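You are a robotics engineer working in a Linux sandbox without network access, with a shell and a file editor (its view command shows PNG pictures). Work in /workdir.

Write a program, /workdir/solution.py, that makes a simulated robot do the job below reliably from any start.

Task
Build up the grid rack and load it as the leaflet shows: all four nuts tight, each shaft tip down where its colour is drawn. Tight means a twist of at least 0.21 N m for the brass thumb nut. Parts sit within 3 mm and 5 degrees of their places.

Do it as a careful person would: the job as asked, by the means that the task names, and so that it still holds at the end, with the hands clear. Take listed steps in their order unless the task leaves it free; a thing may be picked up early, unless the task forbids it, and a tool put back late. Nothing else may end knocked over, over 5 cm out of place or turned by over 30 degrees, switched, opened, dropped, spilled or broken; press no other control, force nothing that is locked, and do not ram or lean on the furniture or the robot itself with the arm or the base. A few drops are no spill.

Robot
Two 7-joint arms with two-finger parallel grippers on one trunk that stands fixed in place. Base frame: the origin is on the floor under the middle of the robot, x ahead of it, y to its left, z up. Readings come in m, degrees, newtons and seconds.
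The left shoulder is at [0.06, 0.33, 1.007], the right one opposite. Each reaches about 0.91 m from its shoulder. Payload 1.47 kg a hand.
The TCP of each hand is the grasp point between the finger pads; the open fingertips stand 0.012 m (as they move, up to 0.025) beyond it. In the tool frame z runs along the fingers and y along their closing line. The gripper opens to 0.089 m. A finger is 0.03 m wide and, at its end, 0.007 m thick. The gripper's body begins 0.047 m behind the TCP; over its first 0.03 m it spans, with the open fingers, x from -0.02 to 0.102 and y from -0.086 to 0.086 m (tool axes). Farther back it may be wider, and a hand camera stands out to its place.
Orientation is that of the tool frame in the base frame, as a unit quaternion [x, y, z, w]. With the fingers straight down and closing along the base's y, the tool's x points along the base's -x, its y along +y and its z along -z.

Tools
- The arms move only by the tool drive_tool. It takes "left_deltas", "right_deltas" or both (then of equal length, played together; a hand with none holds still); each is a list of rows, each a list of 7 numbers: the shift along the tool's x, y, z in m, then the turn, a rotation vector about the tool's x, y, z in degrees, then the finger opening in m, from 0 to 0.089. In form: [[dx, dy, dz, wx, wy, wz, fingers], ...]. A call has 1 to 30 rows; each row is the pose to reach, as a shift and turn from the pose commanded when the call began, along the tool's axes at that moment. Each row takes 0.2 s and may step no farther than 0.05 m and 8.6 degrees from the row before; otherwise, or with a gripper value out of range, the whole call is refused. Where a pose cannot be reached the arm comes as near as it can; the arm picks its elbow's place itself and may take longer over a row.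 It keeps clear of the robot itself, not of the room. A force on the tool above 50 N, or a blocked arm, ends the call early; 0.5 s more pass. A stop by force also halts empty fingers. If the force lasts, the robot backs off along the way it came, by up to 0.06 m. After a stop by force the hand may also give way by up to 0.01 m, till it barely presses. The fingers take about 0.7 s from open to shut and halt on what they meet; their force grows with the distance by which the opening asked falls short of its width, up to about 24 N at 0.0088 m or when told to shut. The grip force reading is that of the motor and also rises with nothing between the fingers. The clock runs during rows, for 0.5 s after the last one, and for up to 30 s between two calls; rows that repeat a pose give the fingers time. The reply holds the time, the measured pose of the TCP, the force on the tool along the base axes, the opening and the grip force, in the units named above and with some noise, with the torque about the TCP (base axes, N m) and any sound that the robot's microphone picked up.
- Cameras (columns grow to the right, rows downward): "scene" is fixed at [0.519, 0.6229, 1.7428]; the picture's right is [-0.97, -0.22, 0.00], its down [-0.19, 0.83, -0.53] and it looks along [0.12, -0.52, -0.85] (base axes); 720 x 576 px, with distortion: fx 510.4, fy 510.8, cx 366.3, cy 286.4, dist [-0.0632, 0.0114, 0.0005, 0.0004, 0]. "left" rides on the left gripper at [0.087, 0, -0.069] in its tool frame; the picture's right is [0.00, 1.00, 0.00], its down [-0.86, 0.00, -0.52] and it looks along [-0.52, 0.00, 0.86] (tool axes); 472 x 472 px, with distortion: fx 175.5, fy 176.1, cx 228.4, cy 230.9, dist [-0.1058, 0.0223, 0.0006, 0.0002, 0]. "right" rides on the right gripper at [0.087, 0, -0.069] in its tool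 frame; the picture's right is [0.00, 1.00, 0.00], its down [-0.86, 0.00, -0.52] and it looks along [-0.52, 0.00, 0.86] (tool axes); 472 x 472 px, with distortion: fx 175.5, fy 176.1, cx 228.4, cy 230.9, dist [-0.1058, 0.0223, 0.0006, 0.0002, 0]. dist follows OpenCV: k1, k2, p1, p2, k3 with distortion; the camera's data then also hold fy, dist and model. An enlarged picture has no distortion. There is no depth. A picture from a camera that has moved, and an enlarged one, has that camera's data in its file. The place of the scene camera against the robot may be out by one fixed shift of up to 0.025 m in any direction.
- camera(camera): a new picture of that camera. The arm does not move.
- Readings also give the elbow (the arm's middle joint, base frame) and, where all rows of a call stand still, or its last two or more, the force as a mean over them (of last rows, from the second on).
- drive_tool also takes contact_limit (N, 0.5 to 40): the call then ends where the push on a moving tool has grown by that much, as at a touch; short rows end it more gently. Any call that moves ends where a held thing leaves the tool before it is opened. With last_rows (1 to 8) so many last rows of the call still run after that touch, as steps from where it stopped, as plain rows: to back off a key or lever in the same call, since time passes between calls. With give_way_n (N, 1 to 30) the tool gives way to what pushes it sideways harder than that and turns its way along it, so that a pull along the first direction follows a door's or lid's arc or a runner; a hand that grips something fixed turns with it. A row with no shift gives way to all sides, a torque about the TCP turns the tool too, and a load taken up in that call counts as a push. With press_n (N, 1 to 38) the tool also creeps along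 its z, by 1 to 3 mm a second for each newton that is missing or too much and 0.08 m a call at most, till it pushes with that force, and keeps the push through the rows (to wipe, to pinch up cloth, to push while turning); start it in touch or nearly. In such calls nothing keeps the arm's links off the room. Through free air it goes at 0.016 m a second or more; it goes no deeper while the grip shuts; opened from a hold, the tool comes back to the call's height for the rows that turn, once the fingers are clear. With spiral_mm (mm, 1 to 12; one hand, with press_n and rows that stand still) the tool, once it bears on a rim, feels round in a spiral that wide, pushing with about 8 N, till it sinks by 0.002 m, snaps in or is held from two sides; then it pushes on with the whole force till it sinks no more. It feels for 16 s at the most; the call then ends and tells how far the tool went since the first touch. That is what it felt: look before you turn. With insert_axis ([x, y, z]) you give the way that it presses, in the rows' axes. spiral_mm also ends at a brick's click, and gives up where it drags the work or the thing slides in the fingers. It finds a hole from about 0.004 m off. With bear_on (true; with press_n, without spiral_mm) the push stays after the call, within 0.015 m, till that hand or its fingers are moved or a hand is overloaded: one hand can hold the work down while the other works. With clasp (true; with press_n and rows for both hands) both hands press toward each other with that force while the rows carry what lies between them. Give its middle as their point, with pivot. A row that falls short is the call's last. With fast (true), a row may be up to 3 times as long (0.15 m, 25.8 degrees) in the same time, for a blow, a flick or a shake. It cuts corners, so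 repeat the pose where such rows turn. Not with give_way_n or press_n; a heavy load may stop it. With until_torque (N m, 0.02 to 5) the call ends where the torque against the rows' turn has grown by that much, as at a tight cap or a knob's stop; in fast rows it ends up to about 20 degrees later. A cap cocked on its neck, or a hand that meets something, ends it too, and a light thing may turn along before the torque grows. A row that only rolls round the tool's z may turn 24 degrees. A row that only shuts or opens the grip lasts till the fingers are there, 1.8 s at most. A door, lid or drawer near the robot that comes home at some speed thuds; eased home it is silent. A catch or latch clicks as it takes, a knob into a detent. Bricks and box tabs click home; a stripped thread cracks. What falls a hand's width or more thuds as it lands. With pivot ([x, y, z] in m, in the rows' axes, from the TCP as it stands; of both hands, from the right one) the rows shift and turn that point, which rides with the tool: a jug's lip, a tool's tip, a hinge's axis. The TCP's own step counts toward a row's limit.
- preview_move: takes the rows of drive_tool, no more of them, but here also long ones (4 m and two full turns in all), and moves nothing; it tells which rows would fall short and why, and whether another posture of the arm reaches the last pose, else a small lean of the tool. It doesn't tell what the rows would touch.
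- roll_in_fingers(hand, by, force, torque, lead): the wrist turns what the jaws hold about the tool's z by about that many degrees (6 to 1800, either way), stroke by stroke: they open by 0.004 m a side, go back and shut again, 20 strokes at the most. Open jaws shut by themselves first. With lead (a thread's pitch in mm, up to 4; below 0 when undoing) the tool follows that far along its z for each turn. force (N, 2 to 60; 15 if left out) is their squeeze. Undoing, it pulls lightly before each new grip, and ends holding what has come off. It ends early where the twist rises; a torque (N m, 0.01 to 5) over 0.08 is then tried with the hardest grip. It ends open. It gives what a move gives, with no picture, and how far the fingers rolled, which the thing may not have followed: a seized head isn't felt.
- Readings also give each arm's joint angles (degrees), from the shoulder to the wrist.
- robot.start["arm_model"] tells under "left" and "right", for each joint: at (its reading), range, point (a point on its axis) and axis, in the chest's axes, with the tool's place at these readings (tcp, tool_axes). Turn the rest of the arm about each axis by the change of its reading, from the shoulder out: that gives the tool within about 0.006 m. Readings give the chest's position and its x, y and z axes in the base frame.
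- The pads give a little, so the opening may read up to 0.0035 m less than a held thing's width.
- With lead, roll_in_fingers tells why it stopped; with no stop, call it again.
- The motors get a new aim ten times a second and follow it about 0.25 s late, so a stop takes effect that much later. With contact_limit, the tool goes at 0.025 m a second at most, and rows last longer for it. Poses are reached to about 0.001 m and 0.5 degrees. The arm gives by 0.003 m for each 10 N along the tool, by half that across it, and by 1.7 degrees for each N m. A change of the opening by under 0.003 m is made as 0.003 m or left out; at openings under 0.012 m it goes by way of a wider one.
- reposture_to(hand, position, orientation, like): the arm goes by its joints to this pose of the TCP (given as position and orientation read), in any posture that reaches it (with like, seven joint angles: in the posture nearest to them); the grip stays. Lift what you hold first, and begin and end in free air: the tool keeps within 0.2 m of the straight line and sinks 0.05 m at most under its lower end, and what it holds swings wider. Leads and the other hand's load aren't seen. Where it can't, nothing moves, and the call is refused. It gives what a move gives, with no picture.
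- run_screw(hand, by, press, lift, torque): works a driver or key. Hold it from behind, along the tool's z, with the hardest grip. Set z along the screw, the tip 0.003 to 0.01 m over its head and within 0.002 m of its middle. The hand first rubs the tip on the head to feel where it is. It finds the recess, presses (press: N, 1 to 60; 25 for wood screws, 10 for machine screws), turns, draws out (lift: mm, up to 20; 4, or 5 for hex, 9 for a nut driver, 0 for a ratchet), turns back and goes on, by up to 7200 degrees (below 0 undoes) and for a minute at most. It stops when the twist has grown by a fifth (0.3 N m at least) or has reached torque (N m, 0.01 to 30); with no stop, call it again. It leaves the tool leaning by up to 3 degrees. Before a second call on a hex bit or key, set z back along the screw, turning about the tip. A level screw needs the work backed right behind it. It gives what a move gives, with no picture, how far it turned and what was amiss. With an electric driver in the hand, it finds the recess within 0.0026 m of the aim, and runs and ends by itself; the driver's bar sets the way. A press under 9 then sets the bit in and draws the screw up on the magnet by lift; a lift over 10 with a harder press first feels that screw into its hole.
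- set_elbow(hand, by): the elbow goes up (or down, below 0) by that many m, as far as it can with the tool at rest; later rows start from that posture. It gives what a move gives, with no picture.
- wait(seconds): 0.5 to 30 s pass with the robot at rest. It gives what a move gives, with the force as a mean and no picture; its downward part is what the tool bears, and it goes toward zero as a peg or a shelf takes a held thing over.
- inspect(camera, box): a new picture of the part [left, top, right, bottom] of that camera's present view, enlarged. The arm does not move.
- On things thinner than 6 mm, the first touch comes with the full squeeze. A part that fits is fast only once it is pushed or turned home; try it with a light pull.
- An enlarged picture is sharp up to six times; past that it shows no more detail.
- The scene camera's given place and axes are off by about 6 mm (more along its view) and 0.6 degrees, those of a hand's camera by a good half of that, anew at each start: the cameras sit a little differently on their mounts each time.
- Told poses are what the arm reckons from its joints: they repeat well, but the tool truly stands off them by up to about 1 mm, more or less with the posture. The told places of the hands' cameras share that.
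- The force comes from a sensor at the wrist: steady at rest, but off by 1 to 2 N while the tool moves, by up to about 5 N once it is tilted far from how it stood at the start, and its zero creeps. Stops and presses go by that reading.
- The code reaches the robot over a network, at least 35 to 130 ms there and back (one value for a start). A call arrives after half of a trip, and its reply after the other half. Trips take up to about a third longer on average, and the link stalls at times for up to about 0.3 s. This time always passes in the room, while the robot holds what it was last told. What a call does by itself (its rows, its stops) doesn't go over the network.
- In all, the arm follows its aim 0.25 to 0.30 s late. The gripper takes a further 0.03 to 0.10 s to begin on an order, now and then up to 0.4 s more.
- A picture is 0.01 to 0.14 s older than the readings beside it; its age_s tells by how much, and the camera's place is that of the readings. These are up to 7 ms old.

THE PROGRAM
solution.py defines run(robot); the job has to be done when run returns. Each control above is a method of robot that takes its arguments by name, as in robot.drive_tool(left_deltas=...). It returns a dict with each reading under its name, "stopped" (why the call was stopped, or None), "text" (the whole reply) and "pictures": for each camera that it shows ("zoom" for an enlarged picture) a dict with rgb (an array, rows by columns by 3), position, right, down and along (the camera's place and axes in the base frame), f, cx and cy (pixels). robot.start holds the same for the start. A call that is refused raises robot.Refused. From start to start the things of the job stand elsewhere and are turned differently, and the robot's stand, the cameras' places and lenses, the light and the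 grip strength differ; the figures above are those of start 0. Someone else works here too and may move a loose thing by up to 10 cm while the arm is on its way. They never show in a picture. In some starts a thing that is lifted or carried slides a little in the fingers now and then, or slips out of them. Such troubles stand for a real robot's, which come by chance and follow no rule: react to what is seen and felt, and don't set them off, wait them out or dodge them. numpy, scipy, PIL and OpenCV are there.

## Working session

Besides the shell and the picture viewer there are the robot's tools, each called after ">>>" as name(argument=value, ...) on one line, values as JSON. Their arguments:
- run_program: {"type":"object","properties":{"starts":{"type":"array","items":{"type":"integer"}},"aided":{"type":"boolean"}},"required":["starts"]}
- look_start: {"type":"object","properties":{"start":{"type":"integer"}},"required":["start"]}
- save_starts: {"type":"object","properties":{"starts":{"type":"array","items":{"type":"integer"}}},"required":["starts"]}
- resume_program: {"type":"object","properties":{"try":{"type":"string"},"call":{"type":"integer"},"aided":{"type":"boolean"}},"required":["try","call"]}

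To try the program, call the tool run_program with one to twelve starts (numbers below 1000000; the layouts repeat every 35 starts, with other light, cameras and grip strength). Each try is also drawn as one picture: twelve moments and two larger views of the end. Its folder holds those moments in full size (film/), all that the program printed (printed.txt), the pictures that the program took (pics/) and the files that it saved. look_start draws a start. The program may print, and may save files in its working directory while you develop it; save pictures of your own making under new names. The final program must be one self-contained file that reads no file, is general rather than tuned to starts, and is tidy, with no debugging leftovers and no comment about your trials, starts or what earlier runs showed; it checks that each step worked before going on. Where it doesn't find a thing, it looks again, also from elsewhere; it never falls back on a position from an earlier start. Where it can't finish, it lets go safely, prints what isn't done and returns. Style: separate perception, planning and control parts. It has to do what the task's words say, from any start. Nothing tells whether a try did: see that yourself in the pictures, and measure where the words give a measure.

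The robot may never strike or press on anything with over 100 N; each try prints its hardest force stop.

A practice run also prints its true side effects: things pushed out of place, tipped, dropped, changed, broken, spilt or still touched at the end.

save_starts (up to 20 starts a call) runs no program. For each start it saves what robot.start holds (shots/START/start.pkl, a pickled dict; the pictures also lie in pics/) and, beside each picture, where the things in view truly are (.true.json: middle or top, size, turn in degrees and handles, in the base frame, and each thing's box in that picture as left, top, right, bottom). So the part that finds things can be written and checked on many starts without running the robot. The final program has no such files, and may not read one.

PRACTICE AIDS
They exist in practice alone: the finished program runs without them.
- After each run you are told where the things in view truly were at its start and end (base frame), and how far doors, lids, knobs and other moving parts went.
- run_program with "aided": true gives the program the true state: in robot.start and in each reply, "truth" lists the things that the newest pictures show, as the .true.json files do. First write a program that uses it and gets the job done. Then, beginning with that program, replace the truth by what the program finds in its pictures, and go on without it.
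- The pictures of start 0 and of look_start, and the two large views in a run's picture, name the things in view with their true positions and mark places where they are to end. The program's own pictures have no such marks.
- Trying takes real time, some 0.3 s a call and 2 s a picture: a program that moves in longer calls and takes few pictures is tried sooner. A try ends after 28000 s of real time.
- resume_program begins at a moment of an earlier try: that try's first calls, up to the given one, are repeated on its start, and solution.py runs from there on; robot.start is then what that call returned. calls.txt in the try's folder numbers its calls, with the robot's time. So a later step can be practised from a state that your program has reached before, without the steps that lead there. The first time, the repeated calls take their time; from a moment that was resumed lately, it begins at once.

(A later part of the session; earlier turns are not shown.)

```bash
cd /workdir && head -c 29000 src/c_plan.py
```

```text
# ---------------------------------------------------------------------------
# Planning
# ---------------------------------------------------------------------------
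def tool_axes(yaw, tilt):
    """The tool with its camera on top and its closing line level, leaning from
    straight down by tilt so that it points toward the heading yaw."""
    return rotation(UP, yaw) @ rotation([0, 1, 0], -tilt) @ np.diag([1.0, -1.0, -1.0])


def tool_at(point, yaw, tilt, in_tool=(0.0, 0.0, 0.0)):
    """The tool pose that brings a point of the tool frame to the given point."""
    axes = tool_axes(yaw, tilt)
    return Pose(np.asarray(point, float) - axes @ np.asarray(in_tool, float), axes)


def fingertip(opening):
    """How far the fingertips stand beyond the TCP; they swing on links."""
    return np.sqrt(0.055 ** 2 - (opening / 2 - 0.009) ** 2) - 0.030


def finger_spheres(opening):
    tip, half = fingertip(opening), opening / 2
    return np.array([(x, side * (half + 0.0035), tip - back, 0.004) for side in (-1, 1)
                     for x in (-0.0115, 0.0, 0.0115) for back in (0.0035, 0.013, 0.024, 0.035)])


def hand_spheres(opening):
    """The hand without its pads as rows of x, y, z and radius in the tool frame."""
    tip, half = fingertip(opening), opening / 2
    spheres = [(0.090, 0, -0.073, 0.022), (0.060, 0, -0.095, 0.012), (0, 0, -0.067, 0.021),
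               (-0.046, 0, -0.094, 0.022), (-0.046, 0, -0.115, 0.022),
               (0, 0, -0.165, 0.042), (0, 0, -0.205, 0.044), (0, 0, -0.245, 0.046)]
    for side in (-1, 1):
        spheres += [(0, side * (half + 0.011), tip - 0.047, 0.013),
                    (0, side * (half + 0.023), tip - 0.061, 0.014),
                    (0, side * (half + 0.061) / 2, (tip - 0.152) / 2, 0.014),
                    (0, side * 0.031, -0.067, 0.021), (0, side * 0.022, -0.095, 0.032),
                    (0, side * 0.012, -0.130, 0.040)]
    return np.array(spheres, float)


def pad_corners(opening):
    return np.array([(x * FINGER_HALF_WIDTH, y * (opening / 2 + FINGER_THICKNESS), fingertip(opening))
                     for x in (-1, 1) for y in (-1, 1)])


def part_spheres(part):
    """Spheres all over a part."""
    if part.kind == PLATE:
        return np.array([[*at(part.pose, x * PLATE_HALF[0], y * PLATE_HALF[1]), 0.012]
                         for x in np.linspace(-0.9, 0.9, 9) for y in np.linspace(-0.93, 0.93, 13)])
    if part.kind == NUT:
        return np.array([[*point, NUT_HEIGHT / 2] for point in placed(part.pose, ring(0.0075, z=-0.0065, count=6))])
    return np.array([[*at(part.pose, 0, 0, -depth), radius] for top, bottom, radius in part.kind.stretches
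                     for depth in np.linspace(top + 0.8 * radius, bottom - 0.8 * radius, int((bottom - top) / radius / 1.2))])


# A box has three half sizes; a cylinder has a radius and half its length.
Solid = namedtuple("Solid", "frame half")


def slab(frame, half, bottom, top):
    return Solid(Pose(at(frame, 0, 0, (bottom + top) / 2), frame.R), np.array([*half, (top - bottom) / 2]))


def part_solids(part):
    if part.kind == PLATE:
        return [slab(part.pose, PLATE_HALF, -PLATE_THICKNESS, 0.0)]
    return [slab(part.pose, [radius], -bottom, -top) for top, bottom, radius in part.kind.stretches]


def depth_outside(points, solid):
    local = (points - solid.frame.p) @ solid.frame.R
    if len(solid.half) == 2:
        local = np.stack([np.hypot(local[..., 0], local[..., 1]), local[..., 2]], -1)
    out = np.abs(local) - solid.half
    beyond = np.maximum(out, 0)
    return np.sqrt(np.einsum("...i,...i", beyond, beyond)) + np.minimum(out.max(-1), 0)


def clearance(centres, radii, solids, enough=0.06):
    """The least gap between spheres (the last axis but one) and the solids, where that is less than enough."""
    points = centres.reshape(-1, 3)
    radii = np.broadcast_to(radii, centres.shape[:-1]).ravel()
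    gap = np.full(len(points), enough)
    for solid in solids:
        extent = np.abs(solid.frame.R) @ solid.half[[0, -2, -1]]
        near = np.nonzero(points[:, 2] - radii < solid.frame.p[2] + extent[2] + enough)[0]
        near = near[np.abs(points[near, 1] - solid.frame.p[1]) - radii[near] < extent[1] + enough]
        gap[near] = np.minimum(gap[near], depth_outside(points[near], solid) - radii[near])
    return gap.reshape(centres.shape[:-1]).min(-1)


def gaps(many, spheres, solids, enough=0.06):
    """The clearance of spheres that ride on the tool, for each of many poses."""
    return clearance(many.p[:, None] + spheres[:, :3] @ many.R.transpose(0, 2, 1), spheres[:, 3], solids, enough)


class ArmModel:
    """Kinematics of one arm; every method works on many postures at once."""

    def __init__(self, start, side):
        self.side, model = side, start["arm_model"][side]
        chest, axes = np.array(start["chest position"]), np.array(start["chest axes"])
        self.zero = np.array(model["at"])
        self.low, self.high = np.array(model["range"]).T
        self.points = chest + np.array(model["point"]) @ axes
        self.axes = np.array([unit(axis) for axis in model["axis"]]) @ axes
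        self.tcp = chest + np.array(model["tcp"]) @ axes
        self.tool = Rotation.from_matrix((np.array(model["tool_axes"]) @ axes).T).as_matrix()
        self.cross = np.array([np.cross(np.eye(3), axis) for axis in self.axes])
        self.shoulder = self.points[0]
        self.stretch = (np.linalg.norm(self.points[3] - self.shoulder)
                        + np.linalg.norm(self.points[4] - self.points[3]))
        wrist = self.tool.T @ (self.tcp - self.points[4])
        self.wrist_back, self.wrist_aside = wrist[2], np.hypot(wrist[0], wrist[1])

    def bearing(self, point):
        return heading(point - self.shoulder)

    def spare_reach(self, pose):
        """How much farther the arm could stretch with the tool at this pose."""
        forward = pose.R[..., 2]
        back = pose.p - forward * self.wrist_back - self.shoulder
        ahead = (back * forward).sum(-1)
        aside = np.linalg.norm(np.cross(back, forward), axis=-1)
        return self.stretch - np.hypot(ahead, aside - self.wrist_aside)

    def forward(self, joints):
        """TCP, tool axes, and a point and an axis for each joint."""
        change = np.radians(joints - self.zero)[:, :, None, None]
        turns = np.eye(3) + np.sin(change) * self.cross + (1 - np.cos(change)) * (self.cross @ self.cross)
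        turn, shift = np.tile(np.eye(3), (len(joints), 1, 1)), np.zeros((len(joints), 3))
        points, axes = [], []
        for k in range(7):
            points.append(turn @ self.points[k] + shift)
            axes.append(turn @ self.axes[k])
            turn = turn @ turns[:, k]
            shift = points[-1] - turn @ self.points[k]
        return turn @ self.tcp + shift, turn @ self.tool, np.stack(points, 1), np.stack(axes, 1)

    @staticmethod
    def jacobian(tcp, points, axes):
        return np.concatenate([np.cross(axes, tcp[:, None] - points), 0.2 * axes], 2)

    def solve(self, pose, joints, rounds):
        """Least joint motion toward a pose, as the arm itself moves; also gives the miss."""
        for k in range(rounds + 1):
            tcp, tool, points, axes = self.forward(joints)
            turn = Rotation.from_matrix(pose.R @ tool.transpose(0, 2, 1)).as_rotvec()
            error = np.hstack([pose.p - tcp, 0.2 * turn])
            miss = np.linalg.norm(error, axis=1)
            if k == rounds or miss.max() < 2e-4:
                break
            jacobian = self.jacobian(tcp, points, axes)
            normal = jacobian.transpose(0, 2, 1) @ jacobian
            normal += (2e-5 + 0.1 * miss ** 2)[:, None, None] * np.eye(6)
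            step = np.degrees(jacobian @ np.linalg.solve(normal, error[:, :, None]))[:, :, 0]
            step /= np.maximum(1, np.abs(step).max(1, keepdims=True) / 15)
            joints = np.clip(joints + step, self.low + 3, self.high - 3)
        return joints, miss

    def postures(self, pose):
        """Many postures, with the elbow roughly on top, that reach a pose."""
        swing = self.zero[0] + self.axes[0, 2] * wrapped(
            self.bearing(pose.p) - heading(np.cross(self.axes[1], UP)))
        middle = np.array([wrapped(swing), 20, 0, 100, 0, 10, 0])
        spread = np.array([50, 40, 60, 40, 110, 70, 110])
        seeds = middle + spread * np.random.default_rng(0).uniform(-1, 1, (64, 7))
        joints, miss = self.solve(pose, np.vstack([middle, seeds]), 40)
        return joints[miss < 5e-4]

    def follow(self, joints, poses):
        """The postures along a way (poses by postures by 7) and the worst miss of each."""
        track, worst = [joints], np.zeros(len(joints))
        for pose in poses:
            joints, miss = self.solve(pose, joints, 4)
            track.append(joints)
            worst = np.maximum(worst, miss)
        return np.array(track), worst

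    def agility(self, joints):
        """How freely the tool can move in its worst direction; zero where the arm is singular."""
        tcp, _, points, axes = self.forward(joints)
        return np.linalg.svd(self.jacobian(tcp, points, axes), compute_uv=False)[:, -1]

    def link_spheres(self, joints):
        """Centres and radii of spheres along the upper arm, the forearm and the wrist."""
        tcp, tool, points, _ = self.forward(joints)
        elbow, wrist = points[:, 3], points[:, 4]
        centres = [elbow + (wrist - elbow) * t for t in (0, 0.25, 0.5, 0.75, 1)]
        centres += [(elbow + self.shoulder) / 2, (wrist + tcp - tool[:, :, 2] * self.wrist_back) / 2]
        return np.stack(centres, 1), np.array([0.07, 0.06, 0.055, 0.052, 0.052, 0.07, 0.05])

    def all_spheres(self, joints, hand):
        """The links' spheres together with spheres that ride on the tool."""
        tcp, tool, _, _ = self.forward(joints)
        centres, radii = self.link_spheres(joints)
        riding = tcp[:, None] + hand[:, :3] @ tool.transpose(0, 2, 1)
        return np.concatenate([centres, riding], 1), np.concatenate([radii, hand[:, 3]])

    def strain(self, joints, poses, solids):
        """How ill each posture suits the way through the poses; infinite if not at all."""
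        way = along(poses, 0.025, 6.0)
        track, miss = self.follow(joints, way)
        margin = np.minimum(track - self.low, self.high - track)
        cost = (np.maximum(0, 45 - margin.min(0)) ** 2).sum(1) / 400
        cost += np.maximum(0, 45 - track[:, :, 3].min(0)) ** 2 / 200
        cost += ((np.abs(track[:, :, [2, 4]]).max(0) / [50, 70]) ** 2).sum(1)
        agility = self.agility(track.reshape(-1, 7)).reshape(track.shape[:2]).min(0)
        cost += (np.maximum(0, 0.035 - agility) / 0.015) ** 2
        if way:
            steps = np.linalg.norm(np.diff(track, axis=0), axis=2)
            cost += steps.mean(0) / 10 + steps.max(0) ** 2 / 400
        centres, radii = self.link_spheres(track.reshape(-1, 7))
        gap = clearance(centres, radii, solids).reshape(track.shape[:2]).min(0)
        elbow = centres[:, 0].reshape(*track.shape[:2], 3) - self.shoulder
        wrist = centres[:, 4].reshape(*track.shape[:2], 3) - self.shoulder
        aside = np.cross(UP, wrist)
        swing = np.abs((elbow * aside).sum(2)) / np.linalg.norm(aside, axis=2)
        cost += (swing.max(0) / 0.12) ** 2 + np.maximum(0, 0.05 - gap) ** 2 / 0.0003
        cost += np.maximum(0, 0.03 - elbow[:, :, 2].min(0)) * 30
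        return np.where((miss < 0.0015) & (gap > 0.005), cost, np.inf)

    def best_posture(self, poses, solids, now):
        """The posture in which to begin the way through the poses, and its strain."""
        joints = self.postures(poses[0])
        if not len(joints):
            return None, np.inf
        cost = self.strain(joints, poses, solids)
        best = np.argmin(cost + np.abs(joints - now).max(1) / 150)
        return joints[best], cost[best]


class Bench:
    """Where the things are."""

    def __init__(self, rack):
        self.rack = rack
        self.fixtures = {}
        self.loose, self.built, self.lost = [], [], []

    @property
    def table(self):
        return self.rack.p[2] - TABLE_DEPTH

    def at(self, x, y, z):
        return at(self.rack, x, y, z)

    def obstacles(self, but=None):
        """All that stands on the table, but for one part."""
        solids = [slab(self.rack, PLATE_HALF, -TABLE_DEPTH, 0), slab(self.rack, (0.075, 0.148), -TABLE_DEPTH, -0.01)]
        solids += [slab(upright(self.at(*corner, 0), 0), [STUD_RADIUS], 0, STUD_HEIGHT) for corner in CORNERS]
        solids += [solid for fixture in self.fixtures.values() for solid in fixture]
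        return solids + [solid for part in self.loose + self.built if part is not but for solid in part_solids(part)]

    def solids(self, but=None):
        return [slab(self.rack, (1.0, 1.0), -0.2, -TABLE_DEPTH), *self.obstacles(but)]

    def without(self, part):
        bench = copy.copy(self)
        bench.loose = [other for other in self.loose if other is not part]
        return bench

    def finished(self):
        """The bench as it will be once the grid plate is on the rack."""
        bench = copy.copy(self)
        bench.loose = [part for part in self.loose if part.kind not in (SPACER, PLATE)]
        bench.fixtures = {**self.fixtures, "rack": [slab(self.rack, PLATE_HALF, 0, DECK_HEIGHT)]}
        return bench

    def enter(self, parts):
        """Takes newly seen parts for loose ones."""
        self.loose = apart(self.built + parts + self.loose)[len(self.built):]

    def enter_holders(self):
        """Notes the pegs, the stand and the tray in which the parts are laid out."""
        solids = self.fixtures["holders"] = []

        def block(point, yaw, half, height):
            solids.append(slab(upright(np.append(point[:2], self.table), yaw), half, 0, height))

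        for part in self.loose:
            if part.kind == SPACER:
                block(part.middle, heading(self.rack.R[:, 0]), (0.018, 0.033), SPACER_STAND_HEIGHT)
                block(part.middle, 0, [STUD_RADIUS], 0.038)
            elif part.kind == PLATE:
                for y, half in ((-0.04, (0.08, 0.006)), (0.04, (0.08, 0.006)), (0.0, (0.006, 0.04))):
                    block(at(part.pose, 0, y), heading(part.pose.R[:, 0]), half, PLATE_STAND_HEIGHT)
            elif part.kind != NUT:
                for depth, half, height in ((0.004, 0.004, 0.028), (0.1665, 0.0065, 0.045), (0.087, 0.087, 0.003)):
                    block(at(part.pose, 0, 0, -depth), heading(part.pose.R[:, 2]), (half, 0.029), height)

    def explains(self, sighting, kind):
        """Whether the leaflet, or a known part that looks alike, lies on a line of sight."""
        alike = [part for part in self.loose + self.built
                 if part.kind == kind or (kind == SPACER and part.kind.colour in SHAFTS)]
        if clearance(sighting.line, 0.0, [solid for part in alike for solid in part_solids(part)]) < -0.001:
            return True
        return clearance(sighting.line, 0.0, self.fixtures.get("leaflet", [])) < 0.0


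def within_reach(model, pose):
    """A pose drawn toward the shoulder as far as the arm is too short."""
    for _ in range(20):
        if model.spare_reach(pose) < 0.012:
            pose = shifted(pose, -0.01 * level(model.bearing(pose.p)))
    return pose


def rising(model, pose, height):
    """A way from a pose up to a height, as straight as the arm's reach allows."""
    rises = np.linspace(0, height - pose.p[2], int(max(0.0, height - pose.p[2]) / 0.035 + 1.9))[1:]
    return [pose] + [within_reach(model, shifted(pose, UP * rise)) for rise in rises]


def viewpoint(model, target, swing, slant, distance, bench):
    """A free tool pose whose camera sees the target from about this far, slanting from straight down."""
    yaw = model.bearing(target) + swing
    lens = target + rotation(level(yaw - 90), slant) @ UP * distance
    for tilt in range(int(15 + slant), 66, 5):
        pose = tool_at(lens, yaw, tilt, CAMERA_IN_TOOL)
        if model.spare_reach(pose) > 0.03:
            break
    spheres = np.vstack([finger_spheres(FULL_OPENING), hand_spheres(FULL_OPENING)])
    poses = stacked([within_reach(model, shifted(pose, UP * rise)) for rise in np.arange(0, 0.25, 0.03)])
    return among(poses, np.minimum(gaps(poses, spheres, bench.solids()), 0.03).argmax())


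def clear_route(model, joints, start, goal, spheres, bench):
    """The lowest way from start to goal that keeps the arm and its load well clear."""
    solids = bench.solids()
    ends = stacked([start, goal])
    narrow = gaps(ends, spheres, solids) - 0.002
    for height in np.arange(min(ends.p[:, 2]), bench.table + 0.45, 0.03):
        up, down = rising(model, start, height), rising(model, goal, height)[::-1]
        across = stacked(between(up[-1], down[0], 0.01, 3.0))
        away = np.linalg.norm(across.p[:, None] - ends.p, axis=2)
        if (gaps(across, spheres, solids) >= np.minimum(0.02, (narrow + away / 5).min(1))).all():
            track, _ = model.follow(joints[None], along(up + down, 0.04, 8.0))
            links = clearance(*model.link_spheres(track[:, 0]), solids)
            if links.min() > min(0.015, links[0] - 0.005, links[-1] - 0.005):
                break
    return up + down


ROUTE_STEP = 0.015
ROUTE_MARGIN = 0.012


def lowest_heights(spots, axes, spheres, bench):
    """How far down the tool can come over each spot on the table."""
    solids = bench.solids()
    heights, steps = np.full(len(spots), bench.table + 0.45), np.full(len(spots), 0.02)
    going = np.arange(len(spots))
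    while len(going):
        trial = heights[going] - steps[going]
        spare = gaps(Pose(np.column_stack([spots[going], trial]), axes[going]), spheres, solids) - ROUTE_MARGIN
        going = going[spare > -0.002]
        heights[going], steps[going] = trial[spare > -0.002], np.maximum(spare[spare > -0.002], 0.005)
    return heights


def low_route(model, start, goal, spheres, bench):
    """The way for an upright load that keeps it low over the table and far from the table's edge."""
    ends = np.array([start.p[:2], goal.p[:2]])
    lines = [np.arange(low, high, ROUTE_STEP) for low, high in zip(ends.min(0) - (0.04, 0.1), ends.max(0) + (0.12, 0.1))]
    spots = np.vstack([ends, np.stack(np.meshgrid(*lines), -1).reshape(-1, 2)])
    away = np.linalg.norm(spots[:, None] - ends, axis=2)
    turn = Rotation.from_matrix(start.R.T @ goal.R).as_rotvec()
    axes = start.R @ Rotation.from_rotvec(np.outer(away[:, 0] / (away.sum(1) + 1e-9), turn)).as_matrix()
    heights = lowest_heights(spots, axes, spheres, bench)
    heights[:2] = np.maximum(heights[:2], (start.p[2], goal.p[2]))
    poses = Pose(np.column_stack([spots, heights]), axes)
    inward = (poses.p - bench.rack.p) @ bench.rack.R[:, 0] - TABLE_FRONT
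    risk = (0.02 + heights - heights.min()) * (1 + 8 * np.exp(-inward / 0.06))
    risk[model.spare_reach(poses) < 0.012] *= 100
    a, b = cKDTree(spots).query_pairs(1.5 * ROUTE_STEP, output_type="ndarray").T
    lengths = np.linalg.norm(spots[a] - spots[b], axis=1) + np.abs(heights[a] - heights[b]) + 1e-6
    _, onward = dijkstra(csr_matrix((lengths * (risk[a] + risk[b]), (a, b)), (len(spots),) * 2),
                         directed=False, indices=1, return_predecessors=True)
    path = [0]
    while path[-1] != 1:
        path.append(onward[path[-1]])
    raised = maximum_filter1d(heights[path], 3)
    return [start, *(Pose(np.append(spots[k], height), axes[k]) for k, height in zip(path, raised)), goal]


def withdrawn(pose, distance):
    """A pose, or many, drawn back along the fingers."""
    return Pose(pose.p - pose.R[..., 2] * distance, pose.R)


def standing(held, point, yaw):
    """The tool pose, heading yaw, that stands a held part upright with its top at a point."""
    axes = rotation(UP, yaw - 90 - heading(held.R[1])) @ held.R.T
    return Pose(point - axes @ held.p, axes)


def room(model, many, opening, bench):
    """How freely the hand stands at each of many poses; its pads may come close to the table."""
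    fingers = gaps(many, finger_spheres(opening), bench.obstacles(), 0.015)
    body = gaps(many, hand_spheres(opening), bench.solids(), 0.015)
    return np.minimum(np.minimum(fingers, body), model.spare_reach(many) - 0.002)


def ease(model, many):
    """How readily the arm swings to each of many poses and turns the closing line there, up to zero."""
    natural = np.cross(many.p - model.shoulder, UP)
    natural /= np.linalg.norm(natural, axis=1, keepdims=True)
    turn = np.arccos(np.clip((many.R[:, :, 1] * natural).sum(1), -1, 1))
    return -np.degrees(turn + np.abs(np.arcsin(natural[:, 0]))) / 25


# Ways to hold a round part: tool poses in its frame with their merits, its width and the opening to come with.
Holds = namedtuple("Holds", "poses merits width opening")
# A way to take a part; held is the part's frame in the tool's.
Grip = namedtuple("Grip", "side pose approach held width opening space merit")
Drag = namedtuple("Drag", "side pose shift merit")
LEAST_SPACE = 0.0025
ROLLS = np.array([rotation(UP, roll) for roll in range(0, 360, 10)])


def holds(kind, width, opening, rows):
    """Holds from rows of a depth on the part's axis, the tool's tilt to it, the tool's point there and a merit."""
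    poses = stacked([tool_at(-UP * depth, 0, tilt, point) for depth, tilt, point, _ in rows])
    free = gaps(poses, hand_spheres(width), part_solids(Part(kind, upright([0, 0, 0], 0)))) > 0.002
    return Holds(among(poses, free), np.array([row[3] for row in rows])[free], width, opening)


NUT_OPENING = 0.037
NUT_PAD_HEIGHT = 0.003


def nut_pads(tilt):
    """The point of the tool frame that stands on a nut's axis, level with the pads' lowest corner."""
    inward = FINGER_HALF_WIDTH * np.clip(1 - tilt / 35, 0.1, 1)
    slope = np.radians(tilt)
    return np.array([inward * np.cos(slope) - FINGER_HALF_WIDTH, 0.0, inward * np.sin(slope) + fingertip(2 * NUT_RADIUS)])


SPACER_OPENING = 0.045
HEAD_OPENING = 0.056
PAD_ENDS = [(x, 0.0, 0.0185) for x in (-0.008, 0.0, 0.008)]
# At this tilt the hand's camera looks straight down a spacer's bore.
SPACER_HOLDS = holds(SPACER, 2 * SPACER_RADIUS, SPACER_OPENING, [(0.014, 51.6, (0, 0, 0), 0.0)])
NUT_HOLDS = holds(NUT, 2 * NUT_RADIUS, NUT_OPENING,
                  [(NUT_HEIGHT - NUT_PAD_HEIGHT, tilt, nut_pads(tilt), -abs(tilt - 45) / 12) for tilt in range(10, 66, 5)])
HEAD_HOLDS = holds(SHAFTS["red"], 2 * HEAD_RADIUS, HEAD_OPENING, [(0.014, tilt, (0, 0, 0), -tilt / 5) for tilt in (50, 55, 60)])
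BODY_HOLDS = holds(SHAFTS["red"], 2 * BODY_RADIUS, 0.048,
                   [(0.081, tilt, (0, 0, z), (90 - tilt) / 6 - z * 200) for tilt in range(90, 125, 5) for z in (-0.002, 0.006, 0.013)])
ANY_SPACER_HOLDS = holds(SPACER, 2 * SPACER_RADIUS, 0.036,
                         [(depth, tilt, point, -depth * 30) for depth in (0.016, 0.035, 0.053)
                          for tilt in (-90, -75, -60, -45, 45, 60, 70, 80, 90, 105) for point in PAD_ENDS])
ANY_NUT_HOLDS = holds(NUT, 2 * NUT_RADIUS, NUT_OPENING,
                      [(NUT_DISC / 2, tilt, point, -abs(point[0]) * 50) for tilt in range(-180, 180, 10) for point in PAD_ENDS])
ANY_SHAFT_HOLDS = holds(SHAFTS["red"], 2 * BODY_RADIUS, 0.048,
                        [(0.081, tilt, (0, 0, z), -z * 200) for tilt in (-90, -75, -60, -45, 90, 105, 120, 135) for z in (0.006, 0.013)])


def grips(model, part, choice, bench, each=3):
    """Ways for one arm to take a round part by these holds, a few of each, best first."""
    bench = bench.without(part)
    hold = np.tile(np.arange(len(choice.merits)), len(ROLLS))
    poses = compose(part.pose, Pose((choice.poses.p @ ROLLS.transpose(0, 2, 1)).reshape(-1, 3),
                                    (ROLLS[:, None] @ choice.poses.R).reshape(-1, 3, 3)))
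    merit = choice.merits[hold] + ease(model, poses)
    lowest = poses.p[:, 2] + (poses.R[:, 2] @ pad_corners(choice.opening).T).min(1)
    able = np.nonzero((lowest > bench.table + 0.0015) & (poses.R[:, 2, 2] < 0.1) & (np.abs(poses.R[:, 2, 1]) < 0.7))[0]
    able = able[np.argsort(-np.minimum(room(model, among(poses, able), choice.opening, bench), 0.012) * 1000 - merit[able])]
    able = np.array([k for index in np.unique(hold[able]) for k in able[hold[able] == index][:each]], int)
    poses, merit = among(poses, able), merit[able]
    upward = UP - poses.R[:, :, 1] * poses.R[:, 2:, 1]
    found = []
    for back, rise in ((0.0, 0.045), (0.04, 0.025)):
        shift = upward * rise - poses.R[:, :, 2] * back
        space = np.min([room(model, shifted(poses, shift * share), choice.opening, bench) for share in (0, 0.3, 0.6, 1)], axis=0)
        for k in range(len(able)):
            pose = among(poses, k)
            found.append(Grip(model.side, pose, shifted(pose, shift[k]), compose(inverse(pose), part.pose), choice.width,
                              choice.opening, space[k], min(space[k], 0.012) * 1000 + merit[k] - back * 10))
    return sorted(found, key=lambda grip: -grip.merit)


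def free_grips(models, part, choice, bench, each=3):
    """The grips of these arms that have room, best first."""
    found = [grip for model in models for grip in grips(model, part, choice, bench, each) if grip.space > LEAST_SPACE]
    return sorted(found, key=lambda grip: -grip.merit)


def nut_space(models, nut, bench):
    """How much room the roomiest grip on a nut leaves."""
    return max((grip.space for model in models for grip in grips(model, nut, NUT_HOLDS, bench, 1)), default=-1.0)


def rests(part):
    """Leans at which a part may be set down to advantage, with their merits."""
    if part.kind == NUT:
        return [(lean, -abs(lean) / 8) for lean in range(-100, 101, 10) if abs(lean) <= max(0, part.lean - 40)]
    return [(0, 0.0), (-90, -12.0), (90, -12.0)] if part.kind == SPACER else [(-90, 0.0), (90, 0.0)]


def set_down(model, part, held, opening, bench):
    """The best tool pose at which to set a held part down in front of the rack, and its merit."""
    bench = bench.without(part)
    bench.fixtures = bench.finished().fixtures if part.kind == NUT else bench.fixtures
    tilt = np.degrees(np.arctan2(held.R[0, 2], -held.R[2, 2]))
    riding = Part(part.kind, held)
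    rims = np.vstack([placed(held, ring(radius, z=-depth, count=12)) for *depths, radius in part.kind.stretches for depth in depths])
    spots = np.array([bench.at(-0.145, y, -TABLE_DEPTH) for y in np.linspace(-0.16, 0.16, 11)])
    best = None, -np.inf
    for lean, merit in rests(part):
        if not -30 <= wrapped(tilt + lean) <= 90:
            continue
        swings = range(-90, 91, 30) if abs(lean) < 90 or part.kind == NUT else (-90, 90)
        axes = np.array([tool_axes(heading(bench.rack.R[:, 0]) + swing, tilt + lean) for swing in swings])
        rest, pads = ((axes[0, 2] @ points.T).min() for points in (rims, pad_corners(opening)))
        for hover in max(0.0, rest - pads + 0.0015) + np.array([0.0, 0.004]):
            places = spots[:, None] - axes @ riding.middle * [1, 1, 0] + UP * (hover - rest)
            poses = Pose(places.reshape(-1, 3), np.tile(axes, (len(spots), 1, 1)))
            space = np.minimum(room(model, poses, opening, bench), gaps(poses, part_spheres(riding), bench.obstacles()) - 0.015)
            merits = merit + np.minimum(space, 0.012) * 1000 + ease(model, poses) - hover * 500
            merits -= np.linalg.norm(poses.p - part.middle, axis=1) * 5 + np.where(space > LEAST_SPACE, 0, np.inf)
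            if merits.max() > best[1]:
                best = among(poses, merits.argmax()), merits.max()
    return best


def transfers(models, part, bench):
    """Pairs of a grip on a part and a pose at which to set it down where it is better to take, best first."""
    if part.kind == NUT:
        options = [(part, NUT_HOLDS if part.lean < 15 else ANY_NUT_HOLDS)]
    elif part.kind == SPACER:
        options = [(part, ANY_SPACER_HOLDS), (part.reversed(), ANY_SPACER_HOLDS)]
    else:
        options = [(part, ANY_SHAFT_HOLDS)]
    found, bench = [], bench.without(part)
    for (end, choice), model in itertools.product(options, models):
        for grip in free_grips([model], end, choice, bench, 1)[:40]:
            down, merit = set_down(model, end, grip.held, grip.opening, bench)
            if down is not None:
                found.append((grip.merit + merit, grip, down))
    return [(grip, down) for _, grip, down in sorted(found, key=lambda entry: -entry[0])]


DRAG_AXES = np.array([tool_axes(swing, tilt) @ rotation(UP, roll) for swing in range(-90, 91, 10)
                      for tilt in range(10, 66, 5) for roll in range(-90, 91, 15)])


def nut_drags(models, nut, bench):
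    """Ways to hook a corner of the shut fingers into a nut's bore and drag it to more room, best first."""
    bench = bench.without(nut)
    bore = nut.middle + UP * NUT_HEIGHT / 2
    shifts = [level(yaw) * length for yaw in range(0, 360, 20) for length in (0.02, 0.04, 0.07, 0.11)]
    shifts = [shift for shift in shifts
              if clearance(nut.middle
```

```bash
cd /workdir && tail -c +29001 src/c_plan.py; cat src/d_control.py
```

```text
 + np.outer(np.linspace(0.4, 1, 7), shift), NUT_RADIUS, bench.obstacles()) > 0.003
              and (nut.middle + shift - bench.rack.p) @ bench.rack.R[:, 0] > TABLE_FRONT + 0.04]

    def space_after(shift):
        return nut_space(models, Part(NUT, upright(bore + shift, 0.0)), bench)

    before, drags = space_after(np.zeros(3)), []
    for model in models:
        axes = rotation(UP, model.bearing(bore)) @ DRAG_AXES
        spots = pad_corners(0.0) @ axes.transpose(0, 2, 1)
        poses = Pose(bore - spots[np.arange(len(spots)), spots[:, :, 2].argmin(1)], axes)
        space = np.min([room(model, shifted(poses, UP * rise), 0.0, bench) for rise in (-0.001, 0.03)], axis=0)
        poses = among(poses, [k for k in np.argsort(-space)[:60] if space[k] > LEAST_SPACE])
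        for shift in shifts if len(poses.p) else []:
            way = [shift * share - UP * 0.001 for share in np.linspace(0, 1, 7)] + [UP * 0.03, shift + UP * 0.03]
            space = np.min([room(model, shifted(poses, step), 0.0, bench) for step in way], axis=0)
            after = space_after(shift) if space.max() > LEAST_SPACE else before
            if after > before + 0.002:
                merit = min(space.max(), 0.007) + min(after, 0.01) - 0.02 * np.linalg.norm(shift)
                drags.append(Drag(model.side, among(poses, space.argmax()), shift, merit))
    return sorted(drags, key=lambda drag: -drag.merit)


def turning_axes(model, foot, bench):
    """Heading, tilt and half stroke with which an arm best turns a nut with its pads at this point; or None."""
    yaw = model.bearing(foot)
    for half, tilt in ((65, 0), (55, 10), (50, 20), (45, 30), (35, 30), (35, 40), (30, 48)):
        stroke = [tool_at(foot, yaw + swing, tilt, nut_pads(tilt)) for swing in np.linspace(-half, half, 7)]
        way = [shifted(stroke[3], UP * 0.03), *stroke]
        if (model.spare_reach(stacked(way)).min() > 0.015
                and gaps(stacked(way), hand_spheres(NUT_OPENING), bench.solids()).min() > 0.005
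                and model.best_posture(way, bench.solids(), model.zero)[1] < 30):
            return yaw, tilt, half
    return None


PLATE_OPENING = 0.0756
PLATE_WIDTH = 0.050


def plate_hold(lean, depth):
    """The tool's pose in the plate's frame, with one finger this deep in each of the middle holes."""
    axes = rotation([0, 1, 0], -lean) @ tool_axes(-90, 15 - lean / 2)
    return Pose(axes[:, 2] * (-depth - (pad_corners(PLATE_WIDTH) @ axes[2]).min()) / axes[2, 2], axes)


def plate_over_studs(rack, pitch):
    return Pose(at(rack, 0, 0, STUD_HEIGHT + 0.008 + pitch * 0.0013), rack.R @ rotation([0, 1, 0], -pitch))


def plate_grip(model, plate, bench):
    """The grip on the grid plate that leans forward as far as it takes to get over the studs."""
    depth = min(0.024, plate.pose.p[2] - bench.table - 0.002)
    lean = next((lean for lean in range(20) if model.spare_reach(
        compose(plate_over_studs(bench.rack, min(4, max(0, lean - 5))), plate_hold(lean, depth))) > 0.008), 20)
    frame = plate.pose if plate.pose.R[0, 0] > 0 else Pose(plate.pose.p, plate.pose.R @ rotation(UP, 180))
    pose = compose(frame, plate_hold(lean, depth))
    return Grip(model.side, pose, withdrawn(pose, 0.04), inverse(plate_hold(lean, depth)), PLATE_WIDTH, PLATE_OPENING, 0.0, 0.0)


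def plate_pitch(model, held, rack):
    """How far the held grid plate has to be pitched for the arm to get it over the studs."""
    return next((pitch for pitch in range(4) if model.spare_reach(compose(plate_over_studs(rack, pitch), inverse(held))) > 0.008), 4)


def head_hold(model, seat):
    """A shaft's frame in the tool's, for the steepest hold on its head with which the arm gets it over a seat."""
    options = [inverse(among(HEAD_HOLDS.poses, k)) for k in range(len(HEAD_HOLDS.merits))]
    return next((held for held in options
                 if model.spare_reach(standing(held, seat + UP * 0.16, model.bearing(seat))) > 0.02), options[-1])


def handover(giver, taker, held, wanted, bench):
    """The giver's and the taker's pose at which a shaft changes hands: low, and far from the table's edge.

    held and wanted are the shaft's frame in the giver's and in the taker's tool frame."""
    solids = bench.solids()
    spheres = np.vstack([hand_spheres(0.06), part_spheres(Part(SHAFTS["red"], held))])
    for height, x, y, yaw in itertools.product(np.arange(0.225, 0.4, 0.02), (0.0, -0.04, -0.08, -0.12), (-0.2, -0.1, 0.0), (75, 90)):
        cap = bench.at(x, y, height)
        given, taken = standing(held, cap, yaw), standing(wanted, cap, yaw - 125)
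        if giver.spare_reach(given) > 0.02 and taker.spare_reach(shifted(taken, UP * 0.08)) > 0.015:
            way = [given, withdrawn(given, 0.12)]
            if gaps(stacked(way), spheres, solids).min() > 0.015 and giver.best_posture(way, solids, giver.zero)[1] < 15:
                return given, taken
    raise Failure("there is no room to pass a shaft from hand to hand")


def search_pattern(yaw, step, rings):
    """Level shifts by which to feel for a hole: rings round the aim, each beginning along the heading yaw."""
    shifts = [np.zeros(3)]
    for k in range(1, rings + 1):
        shifts += [level(yaw + turn) * step * k for turn in sorted(np.arange(0, 360, 60 / k), key=lambda turn: abs(wrapped(turn, 180)))]
    return shifts

# ---------------------------------------------------------------------------
# Control
# ---------------------------------------------------------------------------
class Link:
    """The robot together with its newest readings."""

    def __init__(self, robot):
        self.robot = robot
        self.readings = dict(robot.start)

    def call(self, control, **arguments):
        try:
            reply = getattr(self.robot, control)(**arguments)
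        except self.robot.Refused as refusal:
            raise Failure(f"{control} was refused: {refusal}") from refusal
        self.readings.update(reply)
        return reply


class Hand:
    """One arm with its gripper. held is the part in its fingers, in the tool frame."""

    def __init__(self, link, side, bench):
        self.link, self.side, self.bench = link, side, bench
        self.model = ArmModel(link.robot.start, side)
        self.aim, self.grip = self.pose, FULL_OPENING
        self.held, self.taken_at = None, None

    def reading(self, name):
        return np.array(self.link.readings[f"{self.side}_{name}"], float)

    @property
    def pose(self):
        return Pose(self.reading("position"), Rotation.from_quat(self.reading("orientation")).as_matrix())

    @property
    def joints(self):
        return self.reading("joint angles")

    @property
    def opening(self):
        return float(self.reading("opening"))

    @property
    def load(self):
        """The held part in the base frame."""
        return Part(self.held.kind, compose(self.pose, self.held.pose))

    def spheres(self, opening=0.0):
        opening = max(opening, self.opening)
        spheres = [finger_spheres(opening), hand_spheres(opening)]
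        return np.vstack(spheres + [part_spheres(self.held)] if self.held else spheres)

    def hold(self, kind, pose):
        """Notes where the part in the fingers is now."""
        self.held = Part(kind, compose(inverse(self.pose), pose))

    def part_from_load(self):
        """From now on the load has to be seen again before it counts as anywhere."""
        self.bench.lost.append(self.load)
        self.held = None

    def drive(self, steps, **options):
        """Plays (pose, opening) steps, 30 a call. Gives the reason of an early end, or None."""
        for first in range(0, len(steps), 30):
            poses, openings = zip(*steps[first:first + 30])
            rows = []
            for pose, opening in zip(poses, openings):
                local = compose(inverse(self.aim), pose)
                rows.append([*local.p.tolist(), *Rotation.from_matrix(local.R).as_rotvec(degrees=True).tolist(), opening])
            stopped = self.link.call("drive_tool", **{f"{self.side}_deltas": rows}, **options)["stopped"]
            self.grip = openings[-1]
            self.aim = nearest_on([self.aim, *poses], self.pose) if stopped else poses[-1]
            if self.held and (self.opening < 0.006 or "left the tool" in (stopped or "")):
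                self.aim = self.pose
                self.part_from_load()
                raise Failure(f"the {self.bench.lost[-1].kind.name} slipped out of the fingers")
            if stopped:
                return stopped
        return None

    def move(self, *poses, step=0.035, angle=7.0, opening=None, rest=0, **options):
        """Goes through the poses in straight lines, and stays at the last for some rows."""
        opening = self.grip if opening is None else opening
        way = along([self.aim, *poses], step, angle) + [poses[-1]] * rest
        return self.drive([(pose, opening) for pose in way], **options)

    def float_to(self, *poses, **options):
        """A move that ends at rest in free air, where the measured pose is the one to count on from."""
        stopped = self.move(*poses, rest=3, **options)
        self.aim = self.pose
        return stopped

    def glide(self, *poses, **options):
        """A move through free air, which has to arrive."""
        stopped = self.float_to(*poses, **options)
        if stopped or np.linalg.norm(self.pose.p - poses[-1].p) > 0.006:
            raise Failure(f"the {self.side} hand did not get where it was sent ({stopped or 'out of reach'})")

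    def settle(self, pose, within=0.0006):
        """Goes to a pose nearby and takes out what is left of the miss."""
        for _ in range(3):
            if np.linalg.norm(self.pose.p - pose.p) < within and angle_between(self.pose.R, pose.R) < 0.4:
                break
            self.float_to(pose, step=0.012)

    def fingers(self, opening):
        self.drive([(self.aim, opening)])

    def feel_to(self, goal, limit=5.0, step=0.004):
        """Goes toward a pose till it touches something; gives the distance that was left."""
        self.move(goal, step=step, contact_limit=limit)
        return np.linalg.norm(self.pose.p - goal.p)

    def feel_in(self, above, shifts, depth, slack, limit):
        """Lowers the load from a pose, with one shift after another, till it goes in; gives that pose."""
        for shift in shifts:
            start = shifted(above, shift)
            self.settle(start)
            if self.feel_to(shifted(start, -UP * depth), limit, 0.002) < slack:
                return start
            self.float_to(start, step=0.005)
        raise Failure(f"the {self.held.kind.name} did not go in")

    def shut_on(self, width):
        """Shuts the fingers; whether they met a part of this width."""
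        self.fingers(0.0)
        return width - 0.006 < self.opening < width + 0.003

    def let_go(self, opening, clear):
        """Opens the fingers and moves them away by the shift clear."""
        self.part_from_load()
        self.fingers(opening)
        self.float_to(within_reach(self.model, shifted(self.pose, clear)), step=0.015)

    def reposture(self, pose, joints):
        """Swings the arm by its joints into a posture; False if that way is not free."""
        swing = np.linspace(self.joints, joints, 20)
        if clearance(*self.model.all_spheres(swing, self.spheres()), self.bench.solids()).min() < 0.02:
            return False
        try:
            self.link.call("reposture_to", hand=self.side, position=pose.p.tolist(),
                           orientation=Rotation.from_matrix(pose.R).as_quat().tolist(), like=joints.tolist())
        except Failure:
            return False
        self.aim = self.pose
        return True

    def travel(self, way, opening=None):
        """Goes round all obstacles to the first pose of a way, in a posture that suits the whole way."""
        model, bench, spheres = self.model, self.bench, self.spheres(opening or 0.0)
        pace = {"step": 0.02, "angle": 5.0} if self.held else {}
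        route = clear_route(model, self.joints, self.pose, way[0], spheres, bench)
        strain = model.strain(self.joints[None], route + way[1:], bench.solids())[0]
        if strain > (60 if self.held else 5):
            gate = rising(model, way[0], bench.table + 0.34)[-1]
            joints, eased = model.best_posture([gate, *way], bench.solids(), self.joints)
            if eased < strain - 2:
                self.float_to(*rising(model, self.pose, gate.p[2]), **pace)
                if not self.reposture(gate, joints):
                    self.float_to(*clear_route(model, self.joints, self.pose, gate, spheres, bench), **pace)
                    self.reposture(gate, joints)
                route = clear_route(model, self.joints, self.pose, way[0], spheres, bench)
        if opening is not None and len(route) > 2 and route[1].p[2] > route[0].p[2]:
            self.move(route.pop(1), **pace)
        self.glide(*route[1:], opening=opening, **pace)

    def carry(self, goal):
        """Brings the load to a pose, low over the table where it stays upright and the arm allows that."""
        load = self.held.pose.R[:, 2]
        if self.held.kind != PLATE and (self.pose.R @ load) @ (goal.R @ load) > 0.9:
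            route = low_route(self.model, self.pose, goal, self.spheres(), self.bench)
            if self.model.strain(self.joints[None], route, self.bench.solids())[0] < 60:
                return self.glide(*route[1:], step=0.016, angle=5.0)
        return self.travel([goal])


class Eye:
    """A camera, on a hand or fixed in the room."""

    def __init__(self, link, name, hands):
        self.link, self.name, self.hands = link, name, hands
        self.mount = np.zeros(6)
        self.first = link.robot.start["pictures"][name]
        self.place = compose(inverse(self.carrier()), View(self.first, self.mount, None).told)

    def carrier(self):
        return self.hands[self.name].pose if self.name in self.hands else upright([0, 0, 0], 0)

    def blockers(self):
        """Spheres of both arms, but for those of this camera's own housing."""
        parts = [hand.model.link_spheres(hand.joints[None]) for hand in self.hands.values()]
        spheres = [np.column_stack([centres[0], radii]) for centres, radii in parts]
        for hand in self.hands.values():
            own = np.vstack([finger_spheres(hand.opening), hand_spheres(hand.opening)])
            spheres.append(np.column_stack([placed(hand.pose, own), own[:, 3]]))
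        spheres = np.vstack(spheres)
        lens = compose(self.carrier(), self.place).p
        return spheres[np.linalg.norm(spheres[:, :3] - lens, axis=1) > spheres[:, 3] + 0.005]

    def view(self):
        picture = self.link.call("camera", camera=self.name)["pictures"][self.name]
        return View(picture, self.mount, self.blockers())

    def zoom(self, centre, radius):
        """An enlarged picture of a ball of this radius."""
        whole = View(self.first, self.mount, None)
        whole.pose = nudged(compose(self.carrier(), self.place), self.mount)
        outline = ring(radius, count=12)[:, :3] @ whole.pose.R.T + centre
        pixels = np.clip(whole.project(outline), 0, whole.size)
        side = np.clip(np.ptp(pixels, axis=0).max(), whole.size.min() / 8, whole.size.min())
        corner = np.clip((pixels.min(0) + pixels.max(0) - side) / 2, 0, whole.size - side)
        box = [int(value) for value in (*corner, *(corner + side))]
        picture = self.link.call("inspect", camera=self.name, box=box)["pictures"]["zoom"]
        return View(picture, self.mount, self.blockers())
```

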